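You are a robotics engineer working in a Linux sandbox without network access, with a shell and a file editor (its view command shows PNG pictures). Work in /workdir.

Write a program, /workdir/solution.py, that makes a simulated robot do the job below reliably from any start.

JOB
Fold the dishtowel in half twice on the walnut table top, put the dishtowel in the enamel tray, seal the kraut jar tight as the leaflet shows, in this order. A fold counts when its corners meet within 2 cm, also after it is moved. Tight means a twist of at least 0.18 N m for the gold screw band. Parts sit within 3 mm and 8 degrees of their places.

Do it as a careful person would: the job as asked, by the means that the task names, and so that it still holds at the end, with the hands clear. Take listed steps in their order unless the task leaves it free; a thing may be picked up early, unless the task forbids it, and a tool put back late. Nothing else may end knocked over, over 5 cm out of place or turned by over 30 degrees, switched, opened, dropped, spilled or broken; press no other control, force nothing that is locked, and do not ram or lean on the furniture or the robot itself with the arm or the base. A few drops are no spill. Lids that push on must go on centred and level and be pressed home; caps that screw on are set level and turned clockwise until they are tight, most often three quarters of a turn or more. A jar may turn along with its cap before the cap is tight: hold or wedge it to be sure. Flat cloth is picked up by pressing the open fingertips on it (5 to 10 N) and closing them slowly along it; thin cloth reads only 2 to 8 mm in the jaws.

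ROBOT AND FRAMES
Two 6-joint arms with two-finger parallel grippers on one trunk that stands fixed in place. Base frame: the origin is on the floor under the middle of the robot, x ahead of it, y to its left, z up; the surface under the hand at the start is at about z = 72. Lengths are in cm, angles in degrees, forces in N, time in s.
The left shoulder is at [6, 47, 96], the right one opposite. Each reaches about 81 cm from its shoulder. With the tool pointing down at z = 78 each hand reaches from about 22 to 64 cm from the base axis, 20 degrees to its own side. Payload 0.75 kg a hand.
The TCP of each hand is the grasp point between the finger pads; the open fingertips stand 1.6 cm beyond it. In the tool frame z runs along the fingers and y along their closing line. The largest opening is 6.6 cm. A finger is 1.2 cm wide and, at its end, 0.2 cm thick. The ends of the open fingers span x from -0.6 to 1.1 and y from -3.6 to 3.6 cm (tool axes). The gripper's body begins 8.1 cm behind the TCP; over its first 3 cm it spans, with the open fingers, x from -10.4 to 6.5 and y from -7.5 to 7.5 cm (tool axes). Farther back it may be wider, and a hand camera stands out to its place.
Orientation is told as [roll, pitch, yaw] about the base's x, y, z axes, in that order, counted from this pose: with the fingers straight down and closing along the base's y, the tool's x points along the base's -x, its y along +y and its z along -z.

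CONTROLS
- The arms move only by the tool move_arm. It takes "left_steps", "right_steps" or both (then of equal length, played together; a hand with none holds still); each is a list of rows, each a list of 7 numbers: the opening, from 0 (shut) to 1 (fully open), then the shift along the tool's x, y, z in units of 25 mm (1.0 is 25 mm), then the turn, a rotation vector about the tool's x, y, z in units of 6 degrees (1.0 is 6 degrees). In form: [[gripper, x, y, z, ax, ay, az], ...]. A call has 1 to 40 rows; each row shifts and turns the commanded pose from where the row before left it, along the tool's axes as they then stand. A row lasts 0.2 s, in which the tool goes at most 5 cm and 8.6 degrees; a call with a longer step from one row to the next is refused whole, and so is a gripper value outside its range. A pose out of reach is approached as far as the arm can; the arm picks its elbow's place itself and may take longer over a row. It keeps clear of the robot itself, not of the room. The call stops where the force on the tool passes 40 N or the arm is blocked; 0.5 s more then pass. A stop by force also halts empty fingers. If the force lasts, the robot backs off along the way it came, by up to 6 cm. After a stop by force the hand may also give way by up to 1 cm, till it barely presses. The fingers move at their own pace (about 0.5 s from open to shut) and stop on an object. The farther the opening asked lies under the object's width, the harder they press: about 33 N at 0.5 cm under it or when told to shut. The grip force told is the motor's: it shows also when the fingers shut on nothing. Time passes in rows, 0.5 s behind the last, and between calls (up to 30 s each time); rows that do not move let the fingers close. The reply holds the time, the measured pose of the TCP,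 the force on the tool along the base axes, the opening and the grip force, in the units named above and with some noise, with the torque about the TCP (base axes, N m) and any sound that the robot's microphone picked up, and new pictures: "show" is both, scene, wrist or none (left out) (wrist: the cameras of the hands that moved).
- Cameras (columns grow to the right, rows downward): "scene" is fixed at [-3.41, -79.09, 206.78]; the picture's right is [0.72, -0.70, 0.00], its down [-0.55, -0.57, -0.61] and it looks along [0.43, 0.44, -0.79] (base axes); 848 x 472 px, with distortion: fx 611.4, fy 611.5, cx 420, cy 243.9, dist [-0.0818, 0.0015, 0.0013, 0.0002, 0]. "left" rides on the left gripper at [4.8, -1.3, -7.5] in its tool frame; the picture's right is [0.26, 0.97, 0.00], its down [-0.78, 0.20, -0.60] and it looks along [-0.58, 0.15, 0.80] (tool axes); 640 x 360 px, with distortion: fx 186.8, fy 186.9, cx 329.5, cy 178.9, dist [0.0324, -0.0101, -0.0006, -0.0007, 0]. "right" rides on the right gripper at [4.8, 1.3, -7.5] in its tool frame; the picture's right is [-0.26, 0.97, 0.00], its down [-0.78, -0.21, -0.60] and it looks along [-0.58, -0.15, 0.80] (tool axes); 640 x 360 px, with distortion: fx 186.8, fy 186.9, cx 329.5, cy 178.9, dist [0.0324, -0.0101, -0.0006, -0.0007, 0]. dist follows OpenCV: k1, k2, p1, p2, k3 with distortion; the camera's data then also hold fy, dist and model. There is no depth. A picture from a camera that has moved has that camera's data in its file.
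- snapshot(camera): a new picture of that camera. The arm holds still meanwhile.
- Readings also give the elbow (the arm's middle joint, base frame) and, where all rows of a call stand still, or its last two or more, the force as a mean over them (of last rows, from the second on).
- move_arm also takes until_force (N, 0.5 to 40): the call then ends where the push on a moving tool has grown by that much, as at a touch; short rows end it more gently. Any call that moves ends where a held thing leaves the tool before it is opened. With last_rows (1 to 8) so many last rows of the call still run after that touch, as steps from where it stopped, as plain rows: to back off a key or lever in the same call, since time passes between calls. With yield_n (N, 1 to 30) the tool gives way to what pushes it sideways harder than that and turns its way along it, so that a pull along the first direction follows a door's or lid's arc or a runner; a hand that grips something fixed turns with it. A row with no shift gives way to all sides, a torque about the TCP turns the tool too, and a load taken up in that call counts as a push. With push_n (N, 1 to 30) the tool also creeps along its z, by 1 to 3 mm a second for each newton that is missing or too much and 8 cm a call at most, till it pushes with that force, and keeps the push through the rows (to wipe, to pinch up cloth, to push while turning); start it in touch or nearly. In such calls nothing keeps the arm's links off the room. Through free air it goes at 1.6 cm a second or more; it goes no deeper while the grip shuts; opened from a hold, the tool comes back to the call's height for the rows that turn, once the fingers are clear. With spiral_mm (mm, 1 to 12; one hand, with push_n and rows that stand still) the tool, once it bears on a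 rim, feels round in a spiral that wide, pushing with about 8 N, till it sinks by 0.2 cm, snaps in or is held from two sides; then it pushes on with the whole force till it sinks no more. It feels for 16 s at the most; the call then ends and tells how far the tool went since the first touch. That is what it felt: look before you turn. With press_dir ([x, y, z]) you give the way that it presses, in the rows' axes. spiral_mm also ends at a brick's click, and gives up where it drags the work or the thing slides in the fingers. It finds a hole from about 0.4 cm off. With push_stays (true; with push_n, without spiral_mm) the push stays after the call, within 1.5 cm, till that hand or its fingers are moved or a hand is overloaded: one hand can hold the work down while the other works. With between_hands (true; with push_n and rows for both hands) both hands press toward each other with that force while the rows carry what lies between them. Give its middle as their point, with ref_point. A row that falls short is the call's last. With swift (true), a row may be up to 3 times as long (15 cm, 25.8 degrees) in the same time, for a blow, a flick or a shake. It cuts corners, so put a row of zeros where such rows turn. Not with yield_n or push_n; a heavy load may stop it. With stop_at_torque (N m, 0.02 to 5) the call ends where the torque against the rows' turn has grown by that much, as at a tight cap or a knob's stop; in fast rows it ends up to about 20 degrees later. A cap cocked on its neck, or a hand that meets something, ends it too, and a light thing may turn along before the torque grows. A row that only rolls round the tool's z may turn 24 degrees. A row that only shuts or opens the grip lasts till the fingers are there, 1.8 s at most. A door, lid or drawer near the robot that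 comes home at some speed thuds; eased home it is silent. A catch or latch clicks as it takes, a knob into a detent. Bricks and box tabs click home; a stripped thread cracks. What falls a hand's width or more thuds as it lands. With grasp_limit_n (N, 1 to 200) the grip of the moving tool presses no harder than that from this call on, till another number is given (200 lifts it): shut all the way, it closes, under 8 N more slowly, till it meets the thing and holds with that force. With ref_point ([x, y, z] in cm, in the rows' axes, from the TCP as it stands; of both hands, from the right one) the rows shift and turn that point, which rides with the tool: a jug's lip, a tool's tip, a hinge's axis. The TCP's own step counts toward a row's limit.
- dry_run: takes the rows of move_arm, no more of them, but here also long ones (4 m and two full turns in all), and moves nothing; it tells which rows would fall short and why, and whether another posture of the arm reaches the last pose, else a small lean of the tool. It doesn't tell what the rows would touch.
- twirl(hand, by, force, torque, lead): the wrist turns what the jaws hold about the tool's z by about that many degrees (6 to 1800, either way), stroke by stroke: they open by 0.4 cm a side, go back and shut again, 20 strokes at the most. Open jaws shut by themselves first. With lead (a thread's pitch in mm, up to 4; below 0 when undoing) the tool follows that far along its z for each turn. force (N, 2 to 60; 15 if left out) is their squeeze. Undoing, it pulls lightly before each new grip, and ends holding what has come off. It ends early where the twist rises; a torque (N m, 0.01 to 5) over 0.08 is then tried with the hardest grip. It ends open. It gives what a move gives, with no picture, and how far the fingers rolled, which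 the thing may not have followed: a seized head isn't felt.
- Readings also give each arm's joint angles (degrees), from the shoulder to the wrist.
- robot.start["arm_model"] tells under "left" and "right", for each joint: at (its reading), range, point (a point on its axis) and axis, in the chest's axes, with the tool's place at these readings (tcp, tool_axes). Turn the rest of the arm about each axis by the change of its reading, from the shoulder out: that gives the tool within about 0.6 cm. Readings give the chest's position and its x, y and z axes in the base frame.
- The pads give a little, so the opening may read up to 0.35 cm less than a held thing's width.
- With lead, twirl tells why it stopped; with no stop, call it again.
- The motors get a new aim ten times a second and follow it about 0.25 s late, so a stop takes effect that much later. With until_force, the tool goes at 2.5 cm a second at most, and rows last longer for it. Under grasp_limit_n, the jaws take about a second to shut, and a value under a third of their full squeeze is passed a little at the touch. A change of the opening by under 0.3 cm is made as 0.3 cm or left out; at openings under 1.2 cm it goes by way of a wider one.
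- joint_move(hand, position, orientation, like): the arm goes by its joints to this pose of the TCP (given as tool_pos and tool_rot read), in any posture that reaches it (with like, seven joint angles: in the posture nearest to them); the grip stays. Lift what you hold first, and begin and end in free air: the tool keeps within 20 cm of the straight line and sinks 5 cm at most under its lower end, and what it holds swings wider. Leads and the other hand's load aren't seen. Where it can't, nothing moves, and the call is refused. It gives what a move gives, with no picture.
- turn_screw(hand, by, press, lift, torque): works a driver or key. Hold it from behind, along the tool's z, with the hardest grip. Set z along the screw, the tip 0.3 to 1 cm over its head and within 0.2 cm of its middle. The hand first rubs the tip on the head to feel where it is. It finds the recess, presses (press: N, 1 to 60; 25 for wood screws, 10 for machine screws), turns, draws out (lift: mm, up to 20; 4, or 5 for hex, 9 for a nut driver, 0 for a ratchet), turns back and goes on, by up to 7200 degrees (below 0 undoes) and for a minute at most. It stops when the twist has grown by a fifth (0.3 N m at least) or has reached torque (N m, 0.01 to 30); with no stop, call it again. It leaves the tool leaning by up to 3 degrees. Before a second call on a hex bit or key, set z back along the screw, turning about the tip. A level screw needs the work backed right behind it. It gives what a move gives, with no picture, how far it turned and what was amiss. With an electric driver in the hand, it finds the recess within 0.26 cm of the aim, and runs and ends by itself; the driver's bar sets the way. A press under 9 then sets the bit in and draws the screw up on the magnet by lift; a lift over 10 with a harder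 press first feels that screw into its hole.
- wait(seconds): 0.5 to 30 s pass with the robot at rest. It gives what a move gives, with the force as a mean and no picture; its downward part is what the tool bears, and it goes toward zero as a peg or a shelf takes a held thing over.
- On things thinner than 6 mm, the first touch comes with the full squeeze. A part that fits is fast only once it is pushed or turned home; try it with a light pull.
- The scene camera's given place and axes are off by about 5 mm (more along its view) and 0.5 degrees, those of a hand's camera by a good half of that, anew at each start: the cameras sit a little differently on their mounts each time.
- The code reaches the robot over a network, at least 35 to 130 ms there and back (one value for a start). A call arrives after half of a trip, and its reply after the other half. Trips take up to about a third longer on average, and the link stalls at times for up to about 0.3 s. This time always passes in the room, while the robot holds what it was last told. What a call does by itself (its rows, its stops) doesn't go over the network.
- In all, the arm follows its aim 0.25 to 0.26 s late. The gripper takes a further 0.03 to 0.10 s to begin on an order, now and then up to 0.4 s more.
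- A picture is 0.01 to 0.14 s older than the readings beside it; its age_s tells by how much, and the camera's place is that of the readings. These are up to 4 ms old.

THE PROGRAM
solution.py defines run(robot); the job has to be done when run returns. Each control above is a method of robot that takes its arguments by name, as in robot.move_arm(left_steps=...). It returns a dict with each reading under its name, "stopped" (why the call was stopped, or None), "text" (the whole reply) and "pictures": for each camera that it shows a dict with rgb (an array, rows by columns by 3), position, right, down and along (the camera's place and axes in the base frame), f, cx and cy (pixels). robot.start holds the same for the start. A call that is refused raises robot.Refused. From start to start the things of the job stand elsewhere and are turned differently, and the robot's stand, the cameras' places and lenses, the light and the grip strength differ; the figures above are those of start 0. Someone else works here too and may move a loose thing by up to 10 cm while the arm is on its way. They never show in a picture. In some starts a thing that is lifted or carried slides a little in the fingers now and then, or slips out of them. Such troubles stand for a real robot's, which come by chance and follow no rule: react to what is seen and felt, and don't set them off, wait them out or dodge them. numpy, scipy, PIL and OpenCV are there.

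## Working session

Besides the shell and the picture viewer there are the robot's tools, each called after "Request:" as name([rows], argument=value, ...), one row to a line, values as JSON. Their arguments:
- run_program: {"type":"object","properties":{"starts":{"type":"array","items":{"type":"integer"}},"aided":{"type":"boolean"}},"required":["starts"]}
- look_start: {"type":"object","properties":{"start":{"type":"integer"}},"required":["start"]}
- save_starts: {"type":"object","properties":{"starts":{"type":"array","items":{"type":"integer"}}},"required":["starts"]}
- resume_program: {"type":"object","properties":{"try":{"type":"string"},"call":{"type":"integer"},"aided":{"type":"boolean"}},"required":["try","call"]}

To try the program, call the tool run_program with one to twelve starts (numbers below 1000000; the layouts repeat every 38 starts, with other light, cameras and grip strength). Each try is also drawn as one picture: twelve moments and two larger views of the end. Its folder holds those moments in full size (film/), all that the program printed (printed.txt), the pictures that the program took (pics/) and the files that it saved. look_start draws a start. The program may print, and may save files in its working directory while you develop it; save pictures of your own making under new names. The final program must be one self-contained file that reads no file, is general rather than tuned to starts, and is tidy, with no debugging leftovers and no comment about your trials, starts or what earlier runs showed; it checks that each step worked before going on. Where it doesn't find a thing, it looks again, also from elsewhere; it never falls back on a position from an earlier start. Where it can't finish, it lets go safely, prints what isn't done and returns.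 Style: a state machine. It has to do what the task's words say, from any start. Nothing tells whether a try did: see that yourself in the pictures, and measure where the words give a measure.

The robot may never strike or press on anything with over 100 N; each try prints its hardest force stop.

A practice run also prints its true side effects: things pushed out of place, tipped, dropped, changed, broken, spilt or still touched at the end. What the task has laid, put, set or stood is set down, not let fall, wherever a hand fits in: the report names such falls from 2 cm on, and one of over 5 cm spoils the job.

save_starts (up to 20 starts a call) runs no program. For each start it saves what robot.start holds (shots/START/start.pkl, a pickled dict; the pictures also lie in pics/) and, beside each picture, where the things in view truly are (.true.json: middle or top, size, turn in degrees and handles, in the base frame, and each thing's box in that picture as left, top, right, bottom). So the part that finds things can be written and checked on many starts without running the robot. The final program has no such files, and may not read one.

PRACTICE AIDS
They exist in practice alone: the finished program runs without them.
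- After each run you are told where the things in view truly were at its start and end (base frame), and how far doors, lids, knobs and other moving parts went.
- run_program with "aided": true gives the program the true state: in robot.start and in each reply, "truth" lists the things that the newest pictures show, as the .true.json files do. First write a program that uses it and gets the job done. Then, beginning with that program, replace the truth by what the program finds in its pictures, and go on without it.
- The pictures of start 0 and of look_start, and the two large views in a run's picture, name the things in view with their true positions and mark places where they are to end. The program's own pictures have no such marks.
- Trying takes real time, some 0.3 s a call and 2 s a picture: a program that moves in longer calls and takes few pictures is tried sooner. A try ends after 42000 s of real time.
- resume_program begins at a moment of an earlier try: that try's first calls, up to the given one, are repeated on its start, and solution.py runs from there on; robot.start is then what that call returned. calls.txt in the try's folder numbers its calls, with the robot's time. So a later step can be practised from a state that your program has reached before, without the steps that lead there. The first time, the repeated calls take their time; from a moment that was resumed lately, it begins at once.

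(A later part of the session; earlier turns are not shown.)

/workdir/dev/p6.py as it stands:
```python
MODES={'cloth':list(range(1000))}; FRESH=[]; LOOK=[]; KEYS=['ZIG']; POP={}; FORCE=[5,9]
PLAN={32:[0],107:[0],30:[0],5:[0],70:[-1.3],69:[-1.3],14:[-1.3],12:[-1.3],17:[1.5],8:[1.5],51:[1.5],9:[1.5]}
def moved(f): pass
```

Request:
run_program(starts=[32,107,30,5,70,69,14,12,17,8,51,9], aided=true)

```text
start 32: the program ran to its end; ended at 245 s after 88 calls; force stops 0; side effects: none; picture: runs/052_start32/film.png
truly, at the start (base frame, cm): dishtowel middle [46.0, -10.1, 72.1], its own corners [[30.7, 10.8, 72.1], [30.8, -29.4, 72.1], [60.5, -30.4, 72.1], [60.4, 9.9, 72.1]], 100% lying open; walnut table top top [59.0, -8.0, 72.0], turned -90.0 degrees; enamel tray top [54.0, -47.5, 72.4], turned -115.0 degrees; kraut jar middle [60.0, 19.7, 77.7], turned -23.0 degrees; stoneware pickle weight middle [36.5, 30.6, 73.0], turned 77.0 degrees; orange jar gasket middle [56.5, 33.0, 74.4], turned -90.0 degrees; white airlock lid middle [49.0, 16.5, 73.0], turned 51.0 degrees; black rubber bung middle [51.9, 9.1, 73.1], turned -147.0 degrees; clear airlock chamber middle [26.5, 20.0, 74.5], turned 13.0 degrees; green airlock bell middle [32.2, 12.4, 73.5], turned -176.0 degrees; gold screw band middle [29.5, 28.0, 72.9], turned 8.0 degrees; red airlock cap middle [56.1, 43.7, 72.8], turned -49.0 degrees; airlock parts board middle [50.5, 33.0, 73.5], turned -90.0 degrees
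truly, at the end (base frame, cm): dishtowel middle [53.0, -47.3, 72.8], its own corners [[41.0, -44.5, 72.5], [41.4, -44.7, 72.8], [41.5, -44.8, 72.9], [41.9, -46.2, 72.6]], 28% lying open; walnut table top top [59.0, -8.0, 72.0], turned -90.0 degrees; enamel tray top [54.0, -47.5, 72.4], turned -115.0 degrees; kraut jar middle [60.0, 19.7, 77.7], turned -23.0 degrees; stoneware pickle weight middle [36.5, 30.6, 73.0], turned 77.0 degrees; orange jar gasket middle [56.5, 33.0, 74.4], turned -90.0 degrees; white airlock lid middle [49.0, 16.5, 73.0], turned 51.0 degrees; black rubber bung middle [45.7, 43.5, 72.9], turned 78.0 degrees; clear airlock chamber middle [26.5, 20.0, 74.5], turned 13.0 degrees; green airlock bell middle [32.2, 12.4, 73.5], turned -176.0 degrees; gold screw band middle [29.5, 28.0, 72.9], turned 8.0 degrees; airlock parts board middle [50.5, 33.0, 73.5], turned -90.0 degrees; enamel tray middle [54.0, -47.5, 73.2], turned -115.0 degrees
Not done: seal the jar

start 107: the program ran to its end; ended at 203 s after 72 calls; force stops 0; side effects: none; picture: runs/052_start107/film.png
truly, at the start (base frame, cm): dishtowel middle [46.9, -4.8, 72.1], its own corners [[31.3, 15.9, 72.1], [32.0, -24.3, 72.1], [61.7, -24.8, 72.1], [58.8, 12.5, 76.3]], 100% lying open; walnut table top top [54.0, -3.0, 72.0], turned -90.0 degrees; enamel tray top [49.8, -41.6, 72.4], turned -109.0 degrees; kraut jar middle [49.2, 20.0, 77.7], turned 87.0 degrees; stoneware pickle weight middle [42.2, 32.9, 73.0], turned 162.0 degrees; orange jar gasket middle [62.5, 43.9, 74.4], turned -75.0 degrees; white airlock lid middle [37.5, 20.1, 73.0], turned 149.0 degrees; black rubber bung middle [55.7, 46.0, 73.9], turned 24.0 degrees; clear airlock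 chamber middle [29.0, 42.9, 74.5], turned -123.0 degrees; green airlock bell middle [58.7, 13.5, 73.5], turned 43.0 degrees; gold screw band middle [28.0, 27.0, 72.9], turned 46.0 degrees; red airlock cap middle [26.7, 40.4, 72.8], turned 17.0 degrees; airlock parts board middle [56.8, 42.3, 73.5], turned -75.0 degrees; kraut jar leaflet middle [75.3, 11.8, 85.3], turned -96.0 degrees
truly, at the end (base frame, cm): dishtowel middle [48.8, -40.7, 72.8], its own corners [[36.6, -40.1, 72.6], [36.9, -40.3, 72.8], [37.0, -40.3, 73.0], [37.9, -41.0, 72.5]], 27% lying open; walnut table top top [54.0, -3.0, 72.0], turned -90.0 degrees; enamel tray top [49.8, -41.6, 72.4], turned -109.0 degrees; kraut jar middle [49.2, 20.0, 77.7], turned 87.0 degrees; stoneware pickle weight middle [42.2, 32.9, 73.0], turned 162.0 degrees; orange jar gasket middle [62.5, 43.9, 74.4], turned -75.0 degrees; white airlock lid middle [37.5, 20.1, 73.0], turned 149.0 degrees; black rubber bung middle [55.7, 46.0, 73.9], turned 24.0 degrees; clear airlock chamber middle [29.0, 42.9, 74.5], turned -123.0 degrees; green airlock bell middle [58.7, 13.5, 73.5], turned 43.0 degrees; gold screw band middle [28.0, 27.0, 72.9], turned 46.0 degrees; red airlock cap middle [26.7, 40.4, 72.8], turned 17.0 degrees; enamel tray middle [49.8, -41.6, 73.2], turned -109.0 degrees; airlock parts board middle [56.8, 42.3, 73.5], turned -75.0 degrees
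Not done: seal the jar

start 30: the program ran to its end; ended at 188 s after 63 calls; force stops 0; side effects: none; picture: runs/052_start30/film.png
truly, at the start (base frame, cm): dishtowel middle [45.9, -0.1, 72.1], its own corners [[30.7, 20.8, 72.1], [30.7, -19.4, 72.1], [60.5, -20.4, 72.1], [60.4, 19.9, 72.1]], 100% lying open; walnut table top top [59.0, 2.0, 72.0], turned -90.0 degrees; enamel tray top [42.4, -36.7, 72.4], turned -108.0 degrees; kraut jar middle [53.3, 25.4, 77.7], turned 175.0 degrees; stoneware pickle weight middle [35.1, 41.9, 73.0], turned 59.0 degrees; orange jar gasket middle [56.0, 44.6, 74.4], turned -117.0 degrees; white airlock lid middle [70.7, 37.8, 73.0], turned 44.0 degrees; black rubber bung middle [29.6, 39.5, 72.9], turned 33.0 degrees; clear airlock chamber middle [40.6, 22.0, 74.5], turned -18.0 degrees; green airlock bell middle [45.7, 24.4, 73.5], turned 174.0 degrees; gold screw band middle [32.5, 27.9, 72.9], turned -28.0 degrees; red airlock cap middle [40.5, 28.7, 72.8], turned 157.0 degrees; airlock parts board middle [50.7, 47.3, 73.5], turned -117.0 degrees; enamel tray middle [42.4, -36.7, 73.2], turned -108.0 degrees
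truly, at the end (base frame, cm): dishtowel middle [38.0, -36.6, 73.1], its own corners [[34.1, -25.2, 72.6], [34.1, -25.6, 72.9], [34.6, -25.7, 73.0], [34.1, -26.3, 72.5]], 25% lying open; walnut table top top [59.0, 2.0, 72.0], turned -90.0 degrees; enamel tray top [42.4, -36.7, 72.4], turned -108.0 degrees; kraut jar middle [53.3, 25.4, 77.7], turned 175.0 degrees; stoneware pickle weight middle [35.1, 41.9, 73.0], turned 59.0 degrees; orange jar gasket middle [56.0, 44.6, 74.4], turned -117.0 degrees; white airlock lid middle [70.7, 37.8, 73.0], turned 44.0 degrees; black rubber bung middle [29.6, 39.5, 72.9], turned 33.0 degrees; clear airlock chamber middle [45.9, 20.6, 73.6], turned 88.0 degrees; green airlock bell middle [45.7, 24.4, 73.5], turned 175.0 degrees; gold screw band middle [32.5, 27.9, 72.9], turned -28.0 degrees; red airlock cap middle [40.5, 28.7, 72.8], turned 157.0 degrees; enamel tray middle [42.4, -36.7, 73.2], turned -108.0 degrees; airlock parts board middle [50.7, 47.3, 73.5], turned -117.0 degrees
Not done: seal the jar

start 5: the program ran to its end; ended at 77 s after 36 calls; force stops 0; side effects: none; picture: runs/052_start5/film.png
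truly, at the start (base frame, cm): dishtowel middle [44.2, -0.2, 72.1], its own corners [[28.0, 20.0, 72.1], [29.8, -20.1, 72.1], [59.5, -19.8, 72.1], [57.7, 20.4, 72.1]], 100% lying open; walnut table top top [59.0, 2.0, 72.0], turned -90.0 degrees; kraut jar middle [52.9, 33.0, 77.7], turned -90.0 degrees; stoneware pickle weight middle [45.3, 54.7, 73.0], turned -55.0 degrees; orange jar gasket middle [56.5, 43.0, 74.4], turned -90.0 degrees; white airlock lid middle [66.5, 47.4, 73.0], turned -114.0 degrees; black rubber bung middle [51.9, 49.0, 72.9], turned -23.0 degrees; clear airlock chamber middle [37.5, 26.7, 74.5], turned 41.0 degrees; green airlock bell middle [72.1, 30.7, 73.5], turned 37.0 degrees; gold screw band middle [28.6, 36.0, 72.9], turned 167.0 degrees; red airlock cap middle [40.9, 24.5, 72.8], turned 122.0 degrees; airlock parts board middle [50.5, 43.0, 73.5], turned -90.0 degrees; kraut jar leaflet middle [75.6, -0.2, 85.3], turned -83.0 degrees
truly, at the end (base frame, cm): dishtowel middle [34.8, -5.5, 72.2], its own corners [[29.0, 15.7, 72.1], [26.4, -23.7, 72.1], [26.8, -24.7, 72.1], [29.1, 13.9, 72.1]], 52% lying open; walnut table top top [59.0, 2.0, 72.0], turned -90.0 degrees; enamel tray top [56.0, -38.0, 72.4], turned -95.0 degrees; kraut jar middle [52.9, 33.0, 77.7], turned -90.0 degrees; stoneware pickle weight middle [45.3, 54.7, 73.0], turned -55.0 degrees; orange jar gasket middle [56.5, 43.0, 74.4], turned -90.0 degrees; white airlock lid middle [66.5, 47.4, 73.0], turned -114.0 degrees; black rubber bung middle [51.9, 49.0, 72.9], turned -23.0 degrees; clear airlock chamber middle [37.5, 26.7, 74.5], turned 41.0 degrees; green airlock bell middle [72.1, 30.7, 73.5], turned 37.0 degrees; gold screw band middle [28.6,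 36.0, 72.9], turned 167.0 degrees; red airlock cap middle [40.9, 24.5, 72.8], turned 122.0 degrees; kraut jar leaflet middle [75.6, -0.2, 85.3], turned -83.0 degrees; airlock parts board middle [50.5, 43.0, 73.5], turned -90.0 degrees; enamel tray middle [56.0, -38.0, 73.2], turned -95.0 degrees
take_end: the strip's end has been dragged away
take_end_again: the towel is not where it was
take_end_again: the towel is not where it was
take_end_again: the towel is not where it was
take_end_again: the towel is not where it was
take_end_again: the towel is not where it was
Not done: fold it a second time; lay it in the tray; seal the jar

start 70: the program ran to its end; ended at 239 s after 87 calls; force stops 0; side effects: none; picture: runs/052_start70/film.png
truly, at the start (base frame, cm): dishtowel middle [45.9, -10.1, 72.1], its own corners [[30.7, 10.8, 72.1], [30.7, -29.4, 72.1], [60.5, -30.4, 72.1], [60.4, 9.9, 72.1]], 100% lying open; walnut table top top [59.0, -8.0, 72.0], turned -90.0 degrees; enamel tray top [53.9, -47.5, 72.4], turned -115.0 degrees; kraut jar middle [60.0, 19.7, 77.7], turned -23.0 degrees; stoneware pickle weight middle [36.5, 30.6, 73.0], turned 77.0 degrees; orange jar gasket middle [56.5, 33.0, 74.4], turned -90.0 degrees; white airlock lid middle [49.0, 16.5, 73.0], turned 51.0 degrees; black rubber bung middle [51.9, 9.1, 73.1], turned -147.0 degrees; clear airlock chamber middle [26.5, 20.0, 74.5], turned 13.0 degrees; green airlock bell middle [32.2, 12.4, 73.5], turned -176.0 degrees; gold screw band middle [29.6, 28.0, 72.9], turned 8.0 degrees; red airlock cap middle [56.1, 43.7, 72.8], turned -49.0 degrees; airlock parts board middle [50.5, 33.0, 73.5], turned -90.0 degrees
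truly, at the end (base frame, cm): dishtowel middle [52.5, -46.2, 73.0], its own corners [[41.9, -45.6, 72.5], [41.3, -43.9, 72.5], [41.5, -43.4, 72.6], [42.7, -46.4, 72.7]], 26% lying open; walnut table top top [59.0, -8.0, 72.0], turned -90.0 degrees; enamel tray top [53.9, -47.5, 72.4], turned -115.0 degrees; kraut jar middle [60.0, 19.7, 77.7], turned -23.0 degrees; stoneware pickle weight middle [36.5, 30.6, 73.0], turned 77.0 degrees; orange jar gasket middle [56.5, 33.0, 74.4], turned -90.0 degrees; black rubber bung middle [45.9, 43.6, 72.9], turned 84.0 degrees; red airlock cap middle [56.1, 43.7, 72.8], turned -49.0 degrees; airlock parts board middle [50.5, 33.0, 73.5], turned -90.0 degrees; enamel tray middle [53.9, -47.5, 73.2], turned -115.0 degrees
Not done: fold it a second time; seal the jar

start 69: the program ran to its end; ended at 162 s after 64 calls; force stops 0; side effects: none; picture: runs/052_start69/film.png
truly, at the start (base frame, cm): dishtowel middle [46.9, -4.8, 72.1], its own corners [[31.3, 15.9, 72.1], [32.0, -24.3, 72.1], [61.7, -24.8, 72.1], [58.8, 12.5, 76.3]], 100% lying open; walnut table top top [54.0, -3.0, 72.0], turned -90.0 degrees; enamel tray top [49.8, -41.6, 72.4], turned -109.0 degrees; kraut jar middle [49.2, 20.0, 77.7], turned 87.0 degrees; stoneware pickle weight middle [42.2, 32.9, 73.0], turned 162.0 degrees; orange jar gasket middle [62.5, 43.9, 74.4], turned -75.0 degrees; white airlock lid middle [37.5, 20.1, 73.0], turned 149.0 degrees; black rubber bung middle [55.7, 46.0, 73.9], turned 24.0 degrees; clear airlock chamber middle [29.0, 42.9, 74.5], turned -123.0 degrees; green airlock bell middle [58.7, 13.5, 73.5], turned 43.0 degrees; gold screw band middle [28.0, 27.0, 72.9], turned 46.0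 degrees; red airlock cap middle [26.7, 40.4, 72.8], turned 17.0 degrees; airlock parts board middle [56.8, 42.3, 73.5], turned -75.0 degrees; kraut jar leaflet middle [75.3, 11.8, 85.3], turned -96.0 degrees
truly, at the end (base frame, cm): dishtowel middle [31.5, -5.4, 72.2], its own corners [[25.3, 15.6, 72.1], [23.4, -24.0, 72.1], [24.2, -24.8, 72.1], [25.8, 13.8, 72.1]], 52% lying open; walnut table top top [54.0, -3.0, 72.0], turned -90.0 degrees; enamel tray top [49.8, -41.6, 72.4], turned -109.0 degrees; kraut jar middle [49.2, 20.0, 77.7], turned 87.0 degrees; stoneware pickle weight middle [42.2, 32.9, 73.0], turned 162.0 degrees; orange jar gasket middle [62.5, 43.9, 74.4], turned -75.0 degrees; white airlock lid middle [37.5, 20.1, 73.0], turned 149.0 degrees; black rubber bung middle [55.7, 46.0, 73.9], turned 24.0 degrees; clear airlock chamber middle [29.0, 42.9, 74.5], turned -123.0 degrees; green airlock bell middle [58.7, 13.5, 73.5], turned 43.0 degrees; gold screw band middle [28.0, 27.0, 72.9], turned 46.0 degrees; red airlock cap middle [26.7, 40.4, 72.8], turned 17.0 degrees; kraut jar leaflet middle [75.3, 11.8, 85.3], turned -96.0 degrees; airlock parts board middle [56.8, 42.3, 73.5], turned -75.0 degrees; enamel tray middle [49.8, -41.6, 73.2], turned -109.0 degrees
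take_end: the strip's end has been dragged away
take_end_again: the towel is not where it was
take_end_again: the towel is not where it was
take_end_again: the towel is not where it was
take_end_again: the towel is not where it was
take_end_again: the towel is not where it was
Not done: fold it a second time; lay it in the tray; seal the jar

start 14: the program ran to its end; ended at 126 s after 50 calls; force stops 0; side effects: none; picture: runs/052_start14/film.png
truly, at the start (base frame, cm): dishtowel middle [47.4, -1.5, 72.1], its own corners [[32.1, 19.4, 72.1], [32.1, -20.8, 72.1], [61.8, -21.8, 72.1], [61.8, 18.4, 72.1]], 100% lying open; walnut table top top [59.0, 2.0, 72.0], turned -90.0 degrees; enamel tray top [54.0, -38.2, 72.4], turned -117.0 degrees; kraut jar middle [50.1, 29.1, 77.7], turned -71.0 degrees; stoneware pickle weight middle [67.7, 33.8, 73.0], turned -110.0 degrees; orange jar gasket middle [56.5, 43.0, 74.4], turned -90.0 degrees; white airlock lid middle [60.8, 32.5, 73.0], turned 98.0 degrees; black rubber bung middle [62.9, 40.4, 72.9], turned -159.0 degrees; clear airlock chamber middle [26.3, 29.6, 74.5], turned 118.0 degrees; green airlock bell middle [36.7, 33.7, 73.5], turned 156.0 degrees; gold screw band middle [55.5, 55.7, 72.9], turned -122.0 degrees; red airlock cap middle [37.7, 24.5, 72.8], turned -49.0 degrees; airlock parts board middle [50.5, 43.0, 73.5], turned -90.0 degrees
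truly, at the end (base frame, cm): dishtowel middle [53.3, -38.3, 73.1], its own corners [[41.5, -35.8, 72.5], [41.9, -36.0, 72.8], [41.9, -35.8, 72.9], [42.3, -36.9, 72.5]], 26% lying open; walnut table top top [59.0, 2.0, 72.0], turned -90.0 degrees; enamel tray top [54.0, -38.2, 72.4], turned -117.0 degrees; kraut jar middle [50.1, 29.1, 77.7], turned -71.0 degrees; stoneware pickle weight middle [67.7, 33.8, 73.0], turned -110.0 degrees; orange jar gasket middle [56.5, 43.0, 74.4], turned -90.0 degrees; white airlock lid middle [60.8, 32.5, 73.0], turned 98.0 degrees; black rubber bung middle [62.9, 40.4, 72.9], turned -159.0 degrees; clear airlock chamber middle [26.3, 29.6, 74.5], turned 118.0 degrees; green airlock bell middle [36.7, 33.7, 73.5], turned 156.0 degrees; gold screw band middle [55.5, 55.7, 72.9], turned -122.0 degrees; red airlock cap middle [37.7, 24.5, 72.8], turned -49.0 degrees; airlock parts board middle [50.5, 43.0, 73.5], turned -90.0 degrees; enamel tray middle [54.0, -38.2, 73.2], turned -117.0 degrees
Not done: seal the jar

start 12: the program ran to its end; ended at 141 s after 55 calls; force stops 0; side effects: none; picture: runs/052_start12/film.png
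truly, at the start (base frame, cm): dishtowel middle [40.9, 4.9, 72.1], its own corners [[25.7, 25.8, 72.1], [25.7, -14.4, 72.1], [55.5, -15.4, 72.1], [55.4, 24.9, 72.1]], 100% lying open; walnut table top top [54.0, 7.0, 72.0], turned -90.0 degrees; enamel tray top [45.3, -34.2, 72.4], turned -120.0 degrees; kraut jar middle [48.6, 31.0, 77.7], turned -4.0 degrees; stoneware pickle weight middle [30.5, 57.3, 73.0], turned 89.0 degrees; orange jar gasket middle [52.1, 44.0, 74.4], turned -97.0 degrees; white airlock lid middle [37.9, 32.3, 73.0], turned -7.0 degrees; black rubber bung middle [60.6, 49.9, 72.9], turned 85.0 degrees; clear airlock chamber middle [45.2, 57.0, 74.5], turned -122.0 degrees; green airlock bell middle [29.3, 32.3, 73.5], turned -46.0 degrees; gold screw band middle [29.5, 41.3, 72.9], turned 29.0 degrees; red airlock cap middle [26.6, 49.4, 72.8], turned -20.0 degrees; airlock parts board middle [46.1, 44.8, 73.5], turned -97.0 degrees; kraut jar leaflet middle [67.4, 15.8, 85.3], turned -91.0 degrees; enamel tray middle [45.3, -34.2, 73.2], turned -120.0 degrees
truly, at the end (base frame, cm): dishtowel middle [31.4, 6.3, 72.2], its own corners [[24.9, 27.1, 72.1], [23.5, -12.3, 72.2], [24.2, -13.2, 72.1], [25.1, 25.6, 72.1]], 53% lying open; walnut table top top [54.0, 7.0, 72.0], turned -90.0 degrees; enamel tray top [45.3, -34.2, 72.4], turned -120.0 degrees; kraut jar middle [48.6, 31.0, 77.7], turned -4.0 degrees; stoneware pickle weight middle [30.5, 57.3, 73.0], turned 89.0 degrees; orange jar gasket middle [52.1, 44.0, 74.4], turned -97.0 degrees; white airlock lid middle [37.9, 32.3, 73.0], turned -7.0 degrees; black rubber bung middle [60.6, 49.9, 72.9], turned 85.0 degrees; clear airlock chamber middle [45.2, 57.0, 74.5], turned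 -122.0 degrees; green airlock bell middle [29.3, 32.3, 73.5], turned -46.0 degrees; gold screw band middle [29.5, 41.3, 72.9], turned 29.0 degrees; red airlock cap middle [26.6, 49.4, 72.8], turned -20.0 degrees; airlock parts board middle [46.1, 44.8, 73.5], turned -97.0 degrees; kraut jar leaflet middle [67.4, 15.8, 85.3], turned -91.0 degrees; enamel tray middle [45.3, -34.2, 73.2], turned -120.0 degrees
take_end: the strip's end has been dragged away
take_end_again: the towel is not where it was
take_end_again: the towel is not where it was
take_end_again: the towel is not where it was
take_end_again: the towel is not where it was
take_end_again: the towel is not where it was
Not done: fold it a second time; lay it in the tray; seal the jar

start 17: the program ran to its end; ended at 281 s after 106 calls; force stops 0; side effects: none; picture: runs/052_start17/film.png
truly, at the start (base frame, cm): dishtowel middle [47.6, 0.1, 72.1], its own corners [[33.0, 21.4, 72.1], [31.9, -18.8, 72.1], [61.5, -20.6, 72.1], [62.6, 19.6, 72.1]], 100% lying open; walnut table top top [59.0, 2.0, 72.0], turned -90.0 degrees; kraut jar middle [56.8, 26.5, 77.7], turned 164.0 degrees; stoneware pickle weight middle [45.2, 33.6, 73.0], turned -15.0 degrees; orange jar gasket middle [50.7, 47.9, 74.4], turned -68.0 degrees; white airlock lid middle [46.0, 24.5, 73.0], turned -70.0 degrees; black rubber bung middle [61.2, 36.4, 72.9], turned -123.0 degrees; clear airlock chamber middle [37.8, 33.8, 74.5], turned 128.0 degrees; green airlock bell middle [30.9, 39.5, 73.5], turned -57.0 degrees; gold screw band middle [35.5, 25.0, 72.9], turned -84.0 degrees; red airlock cap middle [26.8, 31.9, 72.8], turned -23.0 degrees; airlock parts board middle [45.1, 45.7, 73.5], turned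 -68.0 degrees; kraut jar leaflet middle [75.6, 3.5, 85.3], turned -94.0 degrees
truly, at the end (base frame, cm): dishtowel middle [47.5, -41.2, 73.1], its own corners [[37.3, -34.4, 72.7], [38.0, -35.0, 72.8], [38.3, -34.7, 72.9], [37.9, -35.1, 72.5]], 26% lying open; walnut table top top [59.0, 2.0, 72.0], turned -90.0 degrees; enamel tray top [49.0, -39.8, 72.4], turned -72.0 degrees; kraut jar middle [56.8, 26.5, 77.7], turned 164.0 degrees; stoneware pickle weight middle [45.2, 33.6, 73.0], turned -15.0 degrees; orange jar gasket middle [50.7, 47.9, 74.4], turned -68.0 degrees; white airlock lid middle [46.0, 24.5, 73.0], turned -70.0 degrees; black rubber bung middle [61.2, 36.4, 72.9], turned -123.0 degrees; clear airlock chamber middle [37.8, 33.8, 74.5], turned 128.0 degrees; green airlock bell middle [30.9, 39.5, 73.5], turned -57.0 degrees; gold screw band middle [35.9, 27.5, 72.9], turned -87.0 degrees; red airlock cap middle [26.8, 31.9, 72.8], turned -23.0 degrees; enamel tray middle [49.0, -39.8, 73.2], turned -72.0 degrees; airlock parts board middle [45.1, 45.7, 73.5], turned -68.0 degrees
pinch_towel: an end of the towel has turned up
Not done: seal the jar

start 8: the program ran to its end; ended at 237 s after 104 calls; force stops 2, the hardest at 40 N; side effects: none; picture: runs/052_start8/film.png
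truly, at the start (base frame, cm): dishtowel middle [49.3, -11.0, 72.1], its own corners [[34.2, 10.0, 72.1], [34.0, -30.2, 72.1], [63.7, -31.4, 72.1], [63.9, 8.9, 72.1]], 100% lying open; walnut table top top [59.0, -8.0, 72.0], turned -90.0 degrees; enamel tray top [54.5, -47.2, 72.4], turned -83.0 degrees; kraut jar middle [61.6, 20.3, 77.7], turned -163.0 degrees; stoneware pickle weight middle [46.2, 12.3, 73.0], turned 179.0 degrees; orange jar gasket middle [55.8, 32.6, 74.4], turned -105.0 degrees; white airlock lid middle [42.7, 21.4, 73.0], turned 8.0 degrees; black rubber bung middle [63.4, 37.8, 72.9], turned -95.0 degrees; clear airlock chamber middle [50.7, 22.5, 74.5], turned -55.0 degrees; green airlock bell middle [37.1, 28.3, 73.5], turned 4.0 degrees; gold screw band middle [31.1, 16.8, 72.9], turned 168.0 degrees; red airlock cap middle [28.7, 33.8, 72.8], turned 116.0 degrees; airlock parts board middle [50.0, 34.1, 73.5], turned -105.0 degrees
truly, at the end (base frame, cm): dishtowel middle [48.3, -47.9, 73.1], its own corners [[40.5, -38.9, 72.6], [41.4, -38.7, 72.8], [41.6, -38.9, 73.0], [40.8, -39.8, 72.5]], 25% lying open; walnut table top top [59.0, -8.0, 72.0], turned -90.0 degrees; enamel tray top [54.5, -47.2, 72.4], turned -83.0 degrees; kraut jar middle [61.6, 20.3, 77.7], turned -163.0 degrees; stoneware pickle weight middle [46.2, 12.3, 73.0], turned 179.0 degrees; white airlock lid middle [42.7, 21.4, 73.0], turned 8.0 degrees; black rubber bung middle [63.4, 37.8, 72.9], turned -95.0 degrees; clear airlock chamber middle [50.7, 22.5, 74.5], turned -55.0 degrees; green airlock bell middle [37.1, 28.3, 73.5], turned 4.0 degrees; gold screw band middle [31.1, 16.8, 72.9], turned 168.0 degrees; red airlock cap middle [28.7, 33.8, 72.8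], turned 116.0 degrees; airlock parts board middle [50.0, 34.1, 73.5], turned -105.0 degrees; enamel tray middle [54.5, -47.2, 73.2], turned -83.0 degrees
pinch_towel: the fingers have gathered the towel unevenly
lay_in_tray: the packet is not in the fingers
lay_in_tray: the packet is not in the fingers
Not done: seal the jar

start 51: the program ran to its end; ended at 230 s after 88 calls; force stops 0; side effects: none; picture: runs/052_start51/film.png
truly, at the start (base frame, cm): dishtowel middle [41.0, -5.1, 72.1], its own corners [[25.7, 15.8, 72.1], [25.8, -24.4, 72.1], [55.5, -25.4, 72.1], [55.4, 14.9, 72.1]], 100% lying open; walnut table top top [54.0, -3.0, 72.0], turned -90.0 degrees; enamel tray top [46.4, -44.2, 72.4], turned -101.0 degrees; kraut jar middle [50.3, 21.0, 77.7], turned -96.0 degrees; stoneware pickle weight middle [53.9, 29.7, 73.0], turned -98.0 degrees; orange jar gasket middle [62.3, 44.4, 74.4], turned -69.0 degrees; white airlock lid middle [38.5, 21.5, 73.0], turned -90.0 degrees; black rubber bung middle [42.5, 16.4, 72.9], turned 11.0 degrees; clear airlock chamber middle [36.3, 45.3, 74.5], turned -61.0 degrees; green airlock bell middle [23.6, 38.3, 73.5], turned -63.0 degrees; gold screw band middle [28.8, 21.1, 72.9], turned -162.0 degrees; red airlock cap middle [37.4, 34.6, 72.8], turned -117.0 degrees; airlock parts board middle [56.7, 42.3, 73.5], turned -69.0 degrees
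truly, at the end (base frame, cm): dishtowel middle [43.9, -43.1, 72.8], its own corners [[39.2, -32.1, 72.6], [39.2, -32.1, 72.8], [39.3, -32.2, 73.0], [39.5, -33.2, 72.5]], 27% lying open; walnut table top top [54.0, -3.0, 72.0], turned -90.0 degrees; enamel tray top [46.4, -44.2, 72.4], turned -101.0 degrees; kraut jar middle [50.3, 21.0, 77.7], turned -96.0 degrees; stoneware pickle weight middle [53.9, 29.7, 73.0], turned -98.0 degrees; orange jar gasket middle [62.3, 44.4, 74.4], turned -69.0 degrees; white airlock lid middle [38.5, 21.5, 73.0], turned -90.0 degrees; black rubber bung middle [41.8, 40.0, 72.9], turned -68.0 degrees; clear airlock chamber middle [36.3, 45.3, 74.5], turned -61.0 degrees; green airlock bell middle [23.6, 38.3, 73.5], turned -63.0 degrees; gold screw band middle [28.8, 21.1, 72.9], turned -162.0 degrees; red airlock cap middle [37.4, 34.6, 72.8], turned -117.0 degrees; enamel tray middle [46.4, -44.2, 73.2], turned -101.0 degrees; airlock parts board middle [56.7, 42.3, 73.5], turned -69.0 degrees
Not done: seal the jar

start 9: the program ran to its end; ended at 111 s after 52 calls; force stops 0; side effects: none; picture: runs/052_start9/film.png
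truly, at the start (base frame, cm): dishtowel middle [45.9, -0.1, 72.1], its own corners [[30.7, 20.8, 72.1], [30.7, -19.4, 72.1], [60.5, -20.4, 72.1], [60.4, 19.9, 72.1]], 100% lying open; walnut table top top [59.0, 2.0, 72.0], turned -90.0 degrees; enamel tray top [53.8, -38.8, 72.4], turned -70.0 degrees; kraut jar middle [59.4, 25.6, 77.7], turned -103.0 degrees; stoneware pickle weight middle [53.5, 55.0, 73.0], turned -55.0 degrees; orange jar gasket middle [56.8, 43.1, 74.4], turned -89.0 degrees; white airlock lid middle [68.7, 42.4, 73.0], turned -16.0 degrees; black rubber bung middle [36.9, 18.0, 73.1], turned 137.0 degrees; clear airlock chamber middle [40.0, 31.8, 74.5], turned -79.0 degrees; green airlock bell middle [33.8, 31.8, 73.5], turned 50.0 degrees; gold screw band middle [35.6, 49.8, 72.9], turned -10.0 degrees; red airlock cap middle [48.3, 28.4, 72.8], turned 48.0 degrees; airlock parts board middle [50.8, 43.0, 73.5], turned -89.0 degrees
truly, at the end (base frame, cm): dishtowel middle [34.1, -4.5, 72.2], its own corners [[28.6, 16.6, 72.1], [25.2, -22.4, 72.2], [25.7, -23.6, 72.1], [28.2, 14.5, 72.1]], 53% lying open; walnut table top top [59.0, 2.0, 72.0], turned -90.0 degrees; enamel tray top [53.8, -38.8, 72.4], turned -70.0 degrees; kraut jar middle [59.4, 25.6, 77.7], turned -103.0 degrees; stoneware pickle weight middle [53.5, 55.0, 73.0], turned -55.0 degrees; orange jar gasket middle [56.8, 43.1, 74.4], turned -89.0 degrees; white airlock lid middle [68.7, 42.4, 73.0], turned -16.0 degrees; black rubber bung middle [33.2, 39.9, 72.9], turned 142.0 degrees; clear airlock chamber middle [40.0, 31.8, 74.5], turned -79.0 degrees; green airlock bell middle [33.8, 31.8, 73.5], turned 50.0 degrees; gold screw band middle [35.6, 49.8, 72.9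], turned -10.0 degrees; red airlock cap middle [48.3, 28.4, 72.8], turned 48.0 degrees; airlock parts board middle [50.8, 43.0, 73.5], turned -89.0 degrees; kraut jar leaflet middle [77.5, 9.4, 85.3], turned -95.0 degrees; enamel tray middle [53.8, -38.8, 73.2], turned -70.0 degrees
take_end: the strip's end has been dragged away
take_end_again: the towel is not where it was
take_end_again: the towel is not where it was
take_end_again: the towel is not where it was
take_end_again: the towel is not where it was
take_end_again: the towel is not where it was
Not done: fold it a second time; lay it in the tray; seal the jar
```

```bash
cd /workdir; for s in 32 107 30 5 70 69 14 12 17 8 51 9; do echo == $s; grep -E "\] (laid|corner|tip|TROUBLE take_end |landed|packet)" runs/052_start$s/log.txt | cut -d']' -f2- | sed -e 's/c0([^)]*) c3([^)]*)//' -e 's/ z \[.*//' | awk '/packet/{n++; if(n>1)next} {printf "%s |", $0} END{print ""}' | cut -c1-900; done
```

```text
== 32
 laid [2.  2.3]  c2(-20.6,+5.5,0.1) c1(-18.8,+7.0,0.2) | corner [-0.9  4.1] | tip c2(-1.0,+4.5,0.6) c1(+0.2,+5.1,0.3) at -17.3 3.6 | corner [-1.1  3.1] | tip c2(-1.5,+3.5,1.3) c1(-0.5,+4.1,0.8) at -16.6 4.6 | tip c2(-2.0,+3.2,1.8) c1(-1.1,+3.7,1.7) at -16.5 4.3 | landed REL  c2(+0.2,-0.8) c1(+0.4,-0.6) max 3.6 | packet REL  c2(+1.5,-1.0) c1(+1.0,-0.4) max 2.8 |
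== 107
 laid [1.7 1.4]  c2(-20.2,+5.4,0.1) c1(-19.0,+6.1,0.2) | corner [-1.   3.9] | tip c2(-1.0,+3.6,0.9) c1(-0.1,+3.9,0.6) at -17.6 3.3 | corner [-1.2  2.9] | tip c2(-1.4,+2.6,1.7) c1(-0.6,+3.0,1.4) at -17.0 4.2 | tip c2(-1.8,+2.0,2.4) c1(-1.2,+2.3,2.2) at -16.7 4.3 | landed REL  c2(-0.5,-0.6) c1(-0.2,-0.3) max 3.5 | packet REL  c2(+1.3,-0.7) c1(+1.0,-0.4) max 2.3 |
== 30
 laid [1.5 1.3]  c2(-19.7,+6.8,0.1) c1(-18.5,+7.2,0.2) | corner [-1.2  2.9] | tip c2(-1.2,+3.1,1.7) c1(-0.3,+3.5,1.2) at -17.6 3.6 | tip c2(-1.2,+2.8,2.5) c1(-0.9,+3.0,2.0) at -17.3 3.7 | landed REL  c2(-1.8,-0.3) c1(-1.3,+0.1) max 4.1 | packet REL  c2(+0.4,-0.2) c1(+0.3,+0.1) max 1.5 |
== 5
 laid [1.8 1.4]  c2(-19.6,+5.7,0.1) c1(-18.4,+6.5,0.1) | corner [-1.   3.7] | tip c2(-0.9,+3.1,0.9) c1(-0.1,+3.5,0.5) at -17.4 3.7 | TROUBLE take_end the strip's end has been dragged away  |
== 70
 laid [1.8 2.1]  c2(-20.4,+5.8,0.1) c1(-18.8,+7.1,0.2) | corner [-0.9  4.4] | tip c2(-1.1,+4.8,0.5) c1(+0.2,+5.4,0.2) at -17.4 3.5 | corner [-0.4  3.4] | tip c2(-1.8,+2.8,2.0) c1(-0.8,+3.7,1.4) at -16.7 4.8 | corner [-0.8  2.5] | tip c2(-2.4,+1.9,2.7) c1(-1.5,+2.9,2.7) at -15.5 5.2 | corner [-1.9  2.9] | tip c2(-3.3,+2.1,3.2) c1(-2.6,+3.4,2.8) at -14.7 4.5 | tip c2(-3.5,+2.0,3.6) c1(-3.0,+2.8,3.4) at -14.5 4.4 | landed REL  c2(+1.1,-1.5) c1(+1.0,-0.7) max 5.6 | packet REL  c2(+3.4,-1.7) c1(+3.0,-1.2) max 4.6 |
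== 69
 laid [1.8 1.4]  c2(-20.0,+5.6,0.1) c1(-18.9,+6.5,0.2) | corner [-1.   4.5] | tip c2(-1.0,+4.2,0.6) c1(-0.1,+4.7,0.4) at -17.4 3.5 | corner [-0.5  3.3] | tip c2(-1.4,+2.4,2.0) c1(-0.7,+3.0,1.6) at -16.8 4.8 | corner [-0.7  2.5] | tip c2(-1.6,+1.7,2.9) c1(-1.2,+2.4,2.8) at -15.8 5.1 | corner [2.8 3.6] | tip c2(-0.1,-0.3,4.6) c1(+0.2,+0.5,5.3) at -14.9 4.3 | TROUBLE take_end the strip's end has been dragged away  |
== 14
 laid [1.5 1.3]  c2(-19.6,+6.8,0.1) c1(-18.3,+7.1,0.2) | corner [-1.3  3.3] | tip c2(-1.7,+3.2,1.7) c1(-0.8,+3.4,1.3) at -17.1 3.6 | tip c2(-1.9,+2.9,2.1) c1(-1.0,+3.2,1.8) at -17.2 3.5 | landed REL  c2(-0.7,-0.4) c1(-0.2,-0.4) max 3.6 | packet REL  c2(+1.0,-0.4) c1(+0.5,-0.1) max 2.0 |
== 12
 laid [1.5 1.4]  c2(-19.5,+5.7,0.1) c1(-18.3,+6.4,0.2) | corner [-0.9  4.6] | tip c2(-0.7,+4.1,0.4) c1(+0.4,+4.5,0.2) at -17.5 3.4 | corner [-0.3  3.3] | tip c2(-1.2,+2.1,1.9) c1(-0.4,+2.7,1.5) at -16.7 4.9 | corner [2.3 3.2] | tip c2(-0.7,+0.5,3.7) c1(-0.5,+1.4,3.8) at -15.4 5.0 | TROUBLE take_end the strip's end has been dragged away  |
== 17
 laid [1.3 0.7]  c2(-20.2,+7.2,0.1) c1(-19.5,+7.3,0.2) | corner [-1.1  3.2] | tip c2(-1.9,+3.8,1.3) c1(-1.3,+3.9,1.1) at -17.6 3.5 | tip c2(-2.2,+3.5,2.0) c1(-1.7,+3.7,1.8) at -17.2 3.4 | landed REL  c2(-1.4,-0.5) c1(-1.2,-0.4) max 3.5 | packet REL  c2(+0.1,-0.7) c1(-0.3,-0.3) max 1.1 |
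== 8
 laid [1.2 0.7]  c2(-20.2,+7.1,0.1) c1(-19.5,+7.1,0.3) | corner [-1.3  3.2] | tip c2(-1.8,+3.7,1.3) c1(-1.3,+3.6,1.2) at -17.6 3.2 | tip c2(-2.4,+3.2,1.8) c1(-1.8,+3.3,2.0) at -17.0 3.2 | landed REL  c2(-0.8,-0.8) c1(-0.8,-0.7) max 3.4 | packet REL  c2(+0.6,-1.1) c1(+0.5,-1.0) max 1.6 |
== 51
 laid [1.6 1.4]  c2(-19.9,+6.4,0.1) c1(-18.7,+7.2,0.2) | corner [-0.4  5.1] | tip c2(-0.3,+5.5,0.3) c1(+0.6,+5.8,0.2) at -17.6 3.5 | corner [-0.8  3.2] | tip c2(-1.1,+3.5,1.4) c1(-0.5,+3.6,1.2) at -16.3 5.6 | corner [-1.4  2.7] | tip c2(-1.9,+3.1,2.1) c1(-1.2,+3.4,2.1) at -15.5 5.6 | tip c2(-2.0,+2.8,2.5) c1(-1.5,+3.0,2.5) at -15.5 5.5 | landed REL  c2(-0.5,-0.3) c1(-0.4,-0.1) max 3.6 | packet REL  c2(+1.3,-0.5) c1(+1.0,-0.2) max 2.2 |
== 9
 laid [2.1 1.9]  c2(-20.1,+5.8,0.1) c1(-18.6,+6.9,0.2) | corner [-1.   4.7] | tip c2(-0.8,+4.9,0.6) c1(+0.4,+5.4,0.3) at -17.4 3.5 | TROUBLE take_end the strip's end has been dragged away  |
```

```bash
cd /workdir && sed -n 1,125p src/b_view.py
```

```text
# ---------------------------------------------------------------- pictures and calibration

COLOURS = {
    "weight": (120, 140, 178), "gasket": (215, 92, 45), "lid": (222, 220, 214), "band": (190, 155, 55),
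    "bung": (30, 29, 29), "chamber": (168, 200, 226), "bell": (55, 135, 72), "cap": (210, 48, 42),
    "jar": (118, 136, 104), "board": (212, 175, 118), "towel": (55, 112, 116), "wood": (104, 70, 56),
}


@functools.cache
def colour_table():
    """For every colour, the chances of the materials, each seen in shade, light and glare."""
    def tone(rgb):
        level = np.log(rgb + 14.0)
        return np.stack([(level[..., 0] - level[..., 1]) / 0.06, (level[..., 2] - level[..., 1]) / 0.05,
                         level.mean(-1) / 0.16], -1).astype(np.float32)

    cube = tone(np.indices((52, 52, 52)).reshape(3, -1).T * 5 + 2)
    table = []
    for name, colour in COLOURS.items():
        glares = {"bung": (0, 0.01, 0.03), "wood": (0, 0.02, 0.05, 0.12, 0.3, 0.7)}.get(name, (0, 0.01, 0.04, 0.12, 0.3))
        looks = [np.minimum(gain * (np.divide(colour, 255) ** 2.2 * light + glare), 1) ** (1 / 2.2) * 255
                 for gain in (0.6, 1, 1.8, 3) for light in (0.2, 0.5, 1) for glare in glares]
        chance = sum((1 + np.sum((cube - look) ** 2, 1) / 4) ** -4 for look in tone(np.array(looks)))
        table.append(chance / len(looks) * (3 if name == "wood" else 1))
    return dict(zip(COLOURS, (table / (np.sum(table, 0) + 1e-5)).reshape(-1, 52, 52, 52).astype(np.float32)))


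def camera_axes(picture):
    u, _, vt = np.linalg.svd(np.array([picture["right"], picture["down"], picture["along"]]).T)
    return u @ vt


class View:
    """A picture with the true pose of its camera."""

    def __init__(self, picture, arm=None):
        self.rgb = np.ascontiguousarray(picture["rgb"])
        self.size = np.array(self.rgb.shape[1::-1])
        self.lens = np.array([[picture["f"], 0, picture["cx"]],
                              [0, picture.get("fy", picture["f"]), picture["cy"]], [0, 0, 1.0]])
        self.distortion = np.array(picture.get("dist", np.zeros(5)), float)
        self.eye, self.axes = np.array(picture["position"], float), camera_axes(picture)
        self.arm = arm
        self.open = np.ones(self.rgb.shape[:2], np.uint8)       # where no finger is in the way
        if arm:
            self.q, self.width = arm.q.copy(), arm.width
            self.locate()

    def locate(self):
        self.tool = self.arm.true_pose(self.q)
        self.eye, self.axes = self.arm.camera_pose(self.q)
        self.open[:] = 1
        for side in (1, -1):
            self.mask_finger(self.tool, self.width, side)

    def mask_finger(self, tool, width, side):
        corners = (FINGER_SECTIONS + Y * width / 2) * [1, side, 1] @ tool[1].T + tool[0]
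        for piece in zip(corners, corners[1:]):
            self.mask(np.vstack(piece))

    def mask(self, points):
        outline = cv2.convexHull(np.clip(self.project(points), -3000, 3000).astype(np.int32))
        cv2.fillConvexPoly(self.open, outline, 0)
        cv2.polylines(self.open, [outline], True, 0, 4)

    def project(self, points):
        local = (points - self.eye) @ self.axes
        depth = np.maximum(local[..., 2], 0.1 * norm(local) + 1e-6)
        x, y = local[..., 0] / depth, local[..., 1] / depth
        k1, k2, p1, p2, k3 = self.distortion
        r = np.minimum(x * x + y * y, 4.5)
        radial = 1 + r * (k1 + r * (k2 + r * k3))
        bent = np.stack([x * radial + 2 * p1 * x * y + p2 * (r + 2 * x * x),
                         y * radial + 2 * p2 * x * y + p1 * (r + 2 * y * y)], -1)
        return bent * np.diag(self.lens)[:2] + self.lens[:2, 2]

    def flow(self, points):
        """How the points move in the picture for a shift along each axis."""
        return (self.project(points + 0.01 * np.eye(3)[:, None]) - self.project(points)) / 0.01

    def rays(self, pixels):
        pixels = np.asarray(pixels, float)
        flat = cv2.undistortPointsIter(pixels.reshape(-1, 1, 2), self.lens, self.distortion,
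                                       None, None, (3, 20, 1e-6)).reshape(pixels.shape)
        return unit(np.concatenate([flat, np.ones_like(flat[..., :1])], -1) @ self.axes.T)

    def shows(self, pixels, margin=2):
        column, row = np.moveaxis(np.clip(pixels, 0, self.size - 1).astype(int), -1, 0)
        return np.all((pixels > margin) & (pixels < self.size - 1 - margin), -1) & (self.open[row, column] > 0)

    @property
    @functools.lru_cache(10)
    def tones(self):
        """The picture with its shadows lifted, for finding edges."""
        return 255 * (cv2.GaussianBlur(self.rgb.astype(np.float32), (0, 0), 0.6) / 255) ** 0.7

    @property
    @functools.lru_cache(10)
    def slopes(self):
        """The structure tensor of the tones."""
        dx, dy = (cv2.Sobel(self.tones, -1, k, 1 - k) / 8 for k in (1, 0))
        return np.stack([(a * b).sum(-1) for a, b in ((dx, dx), (dx, dy), (dy, dy))], -1)

    def normals(self, points, tangents):
        pixels = self.project(points)
        return pixels, unit(self.project(points + 0.01 * tangents) - pixels)[..., ::-1] * [-1, 1]

    def edginess(self, pixels, normals):
        """From 0 to 1, how clear an edge with this normal is at each pixel."""
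        xx, xy, yy = np.moveaxis(self.sample(pixels, self.slopes), -1, 0)
        across = xx * normals[..., 0] ** 2 + 2 * xy * normals[..., 0] * normals[..., 1] + yy * normals[..., 1] ** 2
        strength = np.maximum(np.sqrt(np.maximum(across, 0)) - 1.5 * np.sqrt(np.maximum(xx + yy - across, 0)), 0)
        return strength / (strength + 5)

    def nearest_edges(self, pixels, normals, reach):
        """How far along its normal the nearest clear edge lies from each pixel, and its weight."""
        steps = np.arange(-reach - 1, reach + 1.01, 0.5)
        lines = pixels[:, None] + steps[:, None] * normals[:, None]
        profile = sum(self.sample(lines + side * normals[:, None, ::-1] * [-1, 1], self.tones) for side in (-1, 0, 1))
        slope = norm(profile[:, 2:] - profile[:, :-2]) / 3
        before, here, after = slope[:, :-2], slope[:, 1:-1], slope[:, 2:]
        merit = (here > before) * (here >= after) * np.sqrt(here) * np.exp(-0.5 * (steps[2:-2] / reach) ** 2)
```

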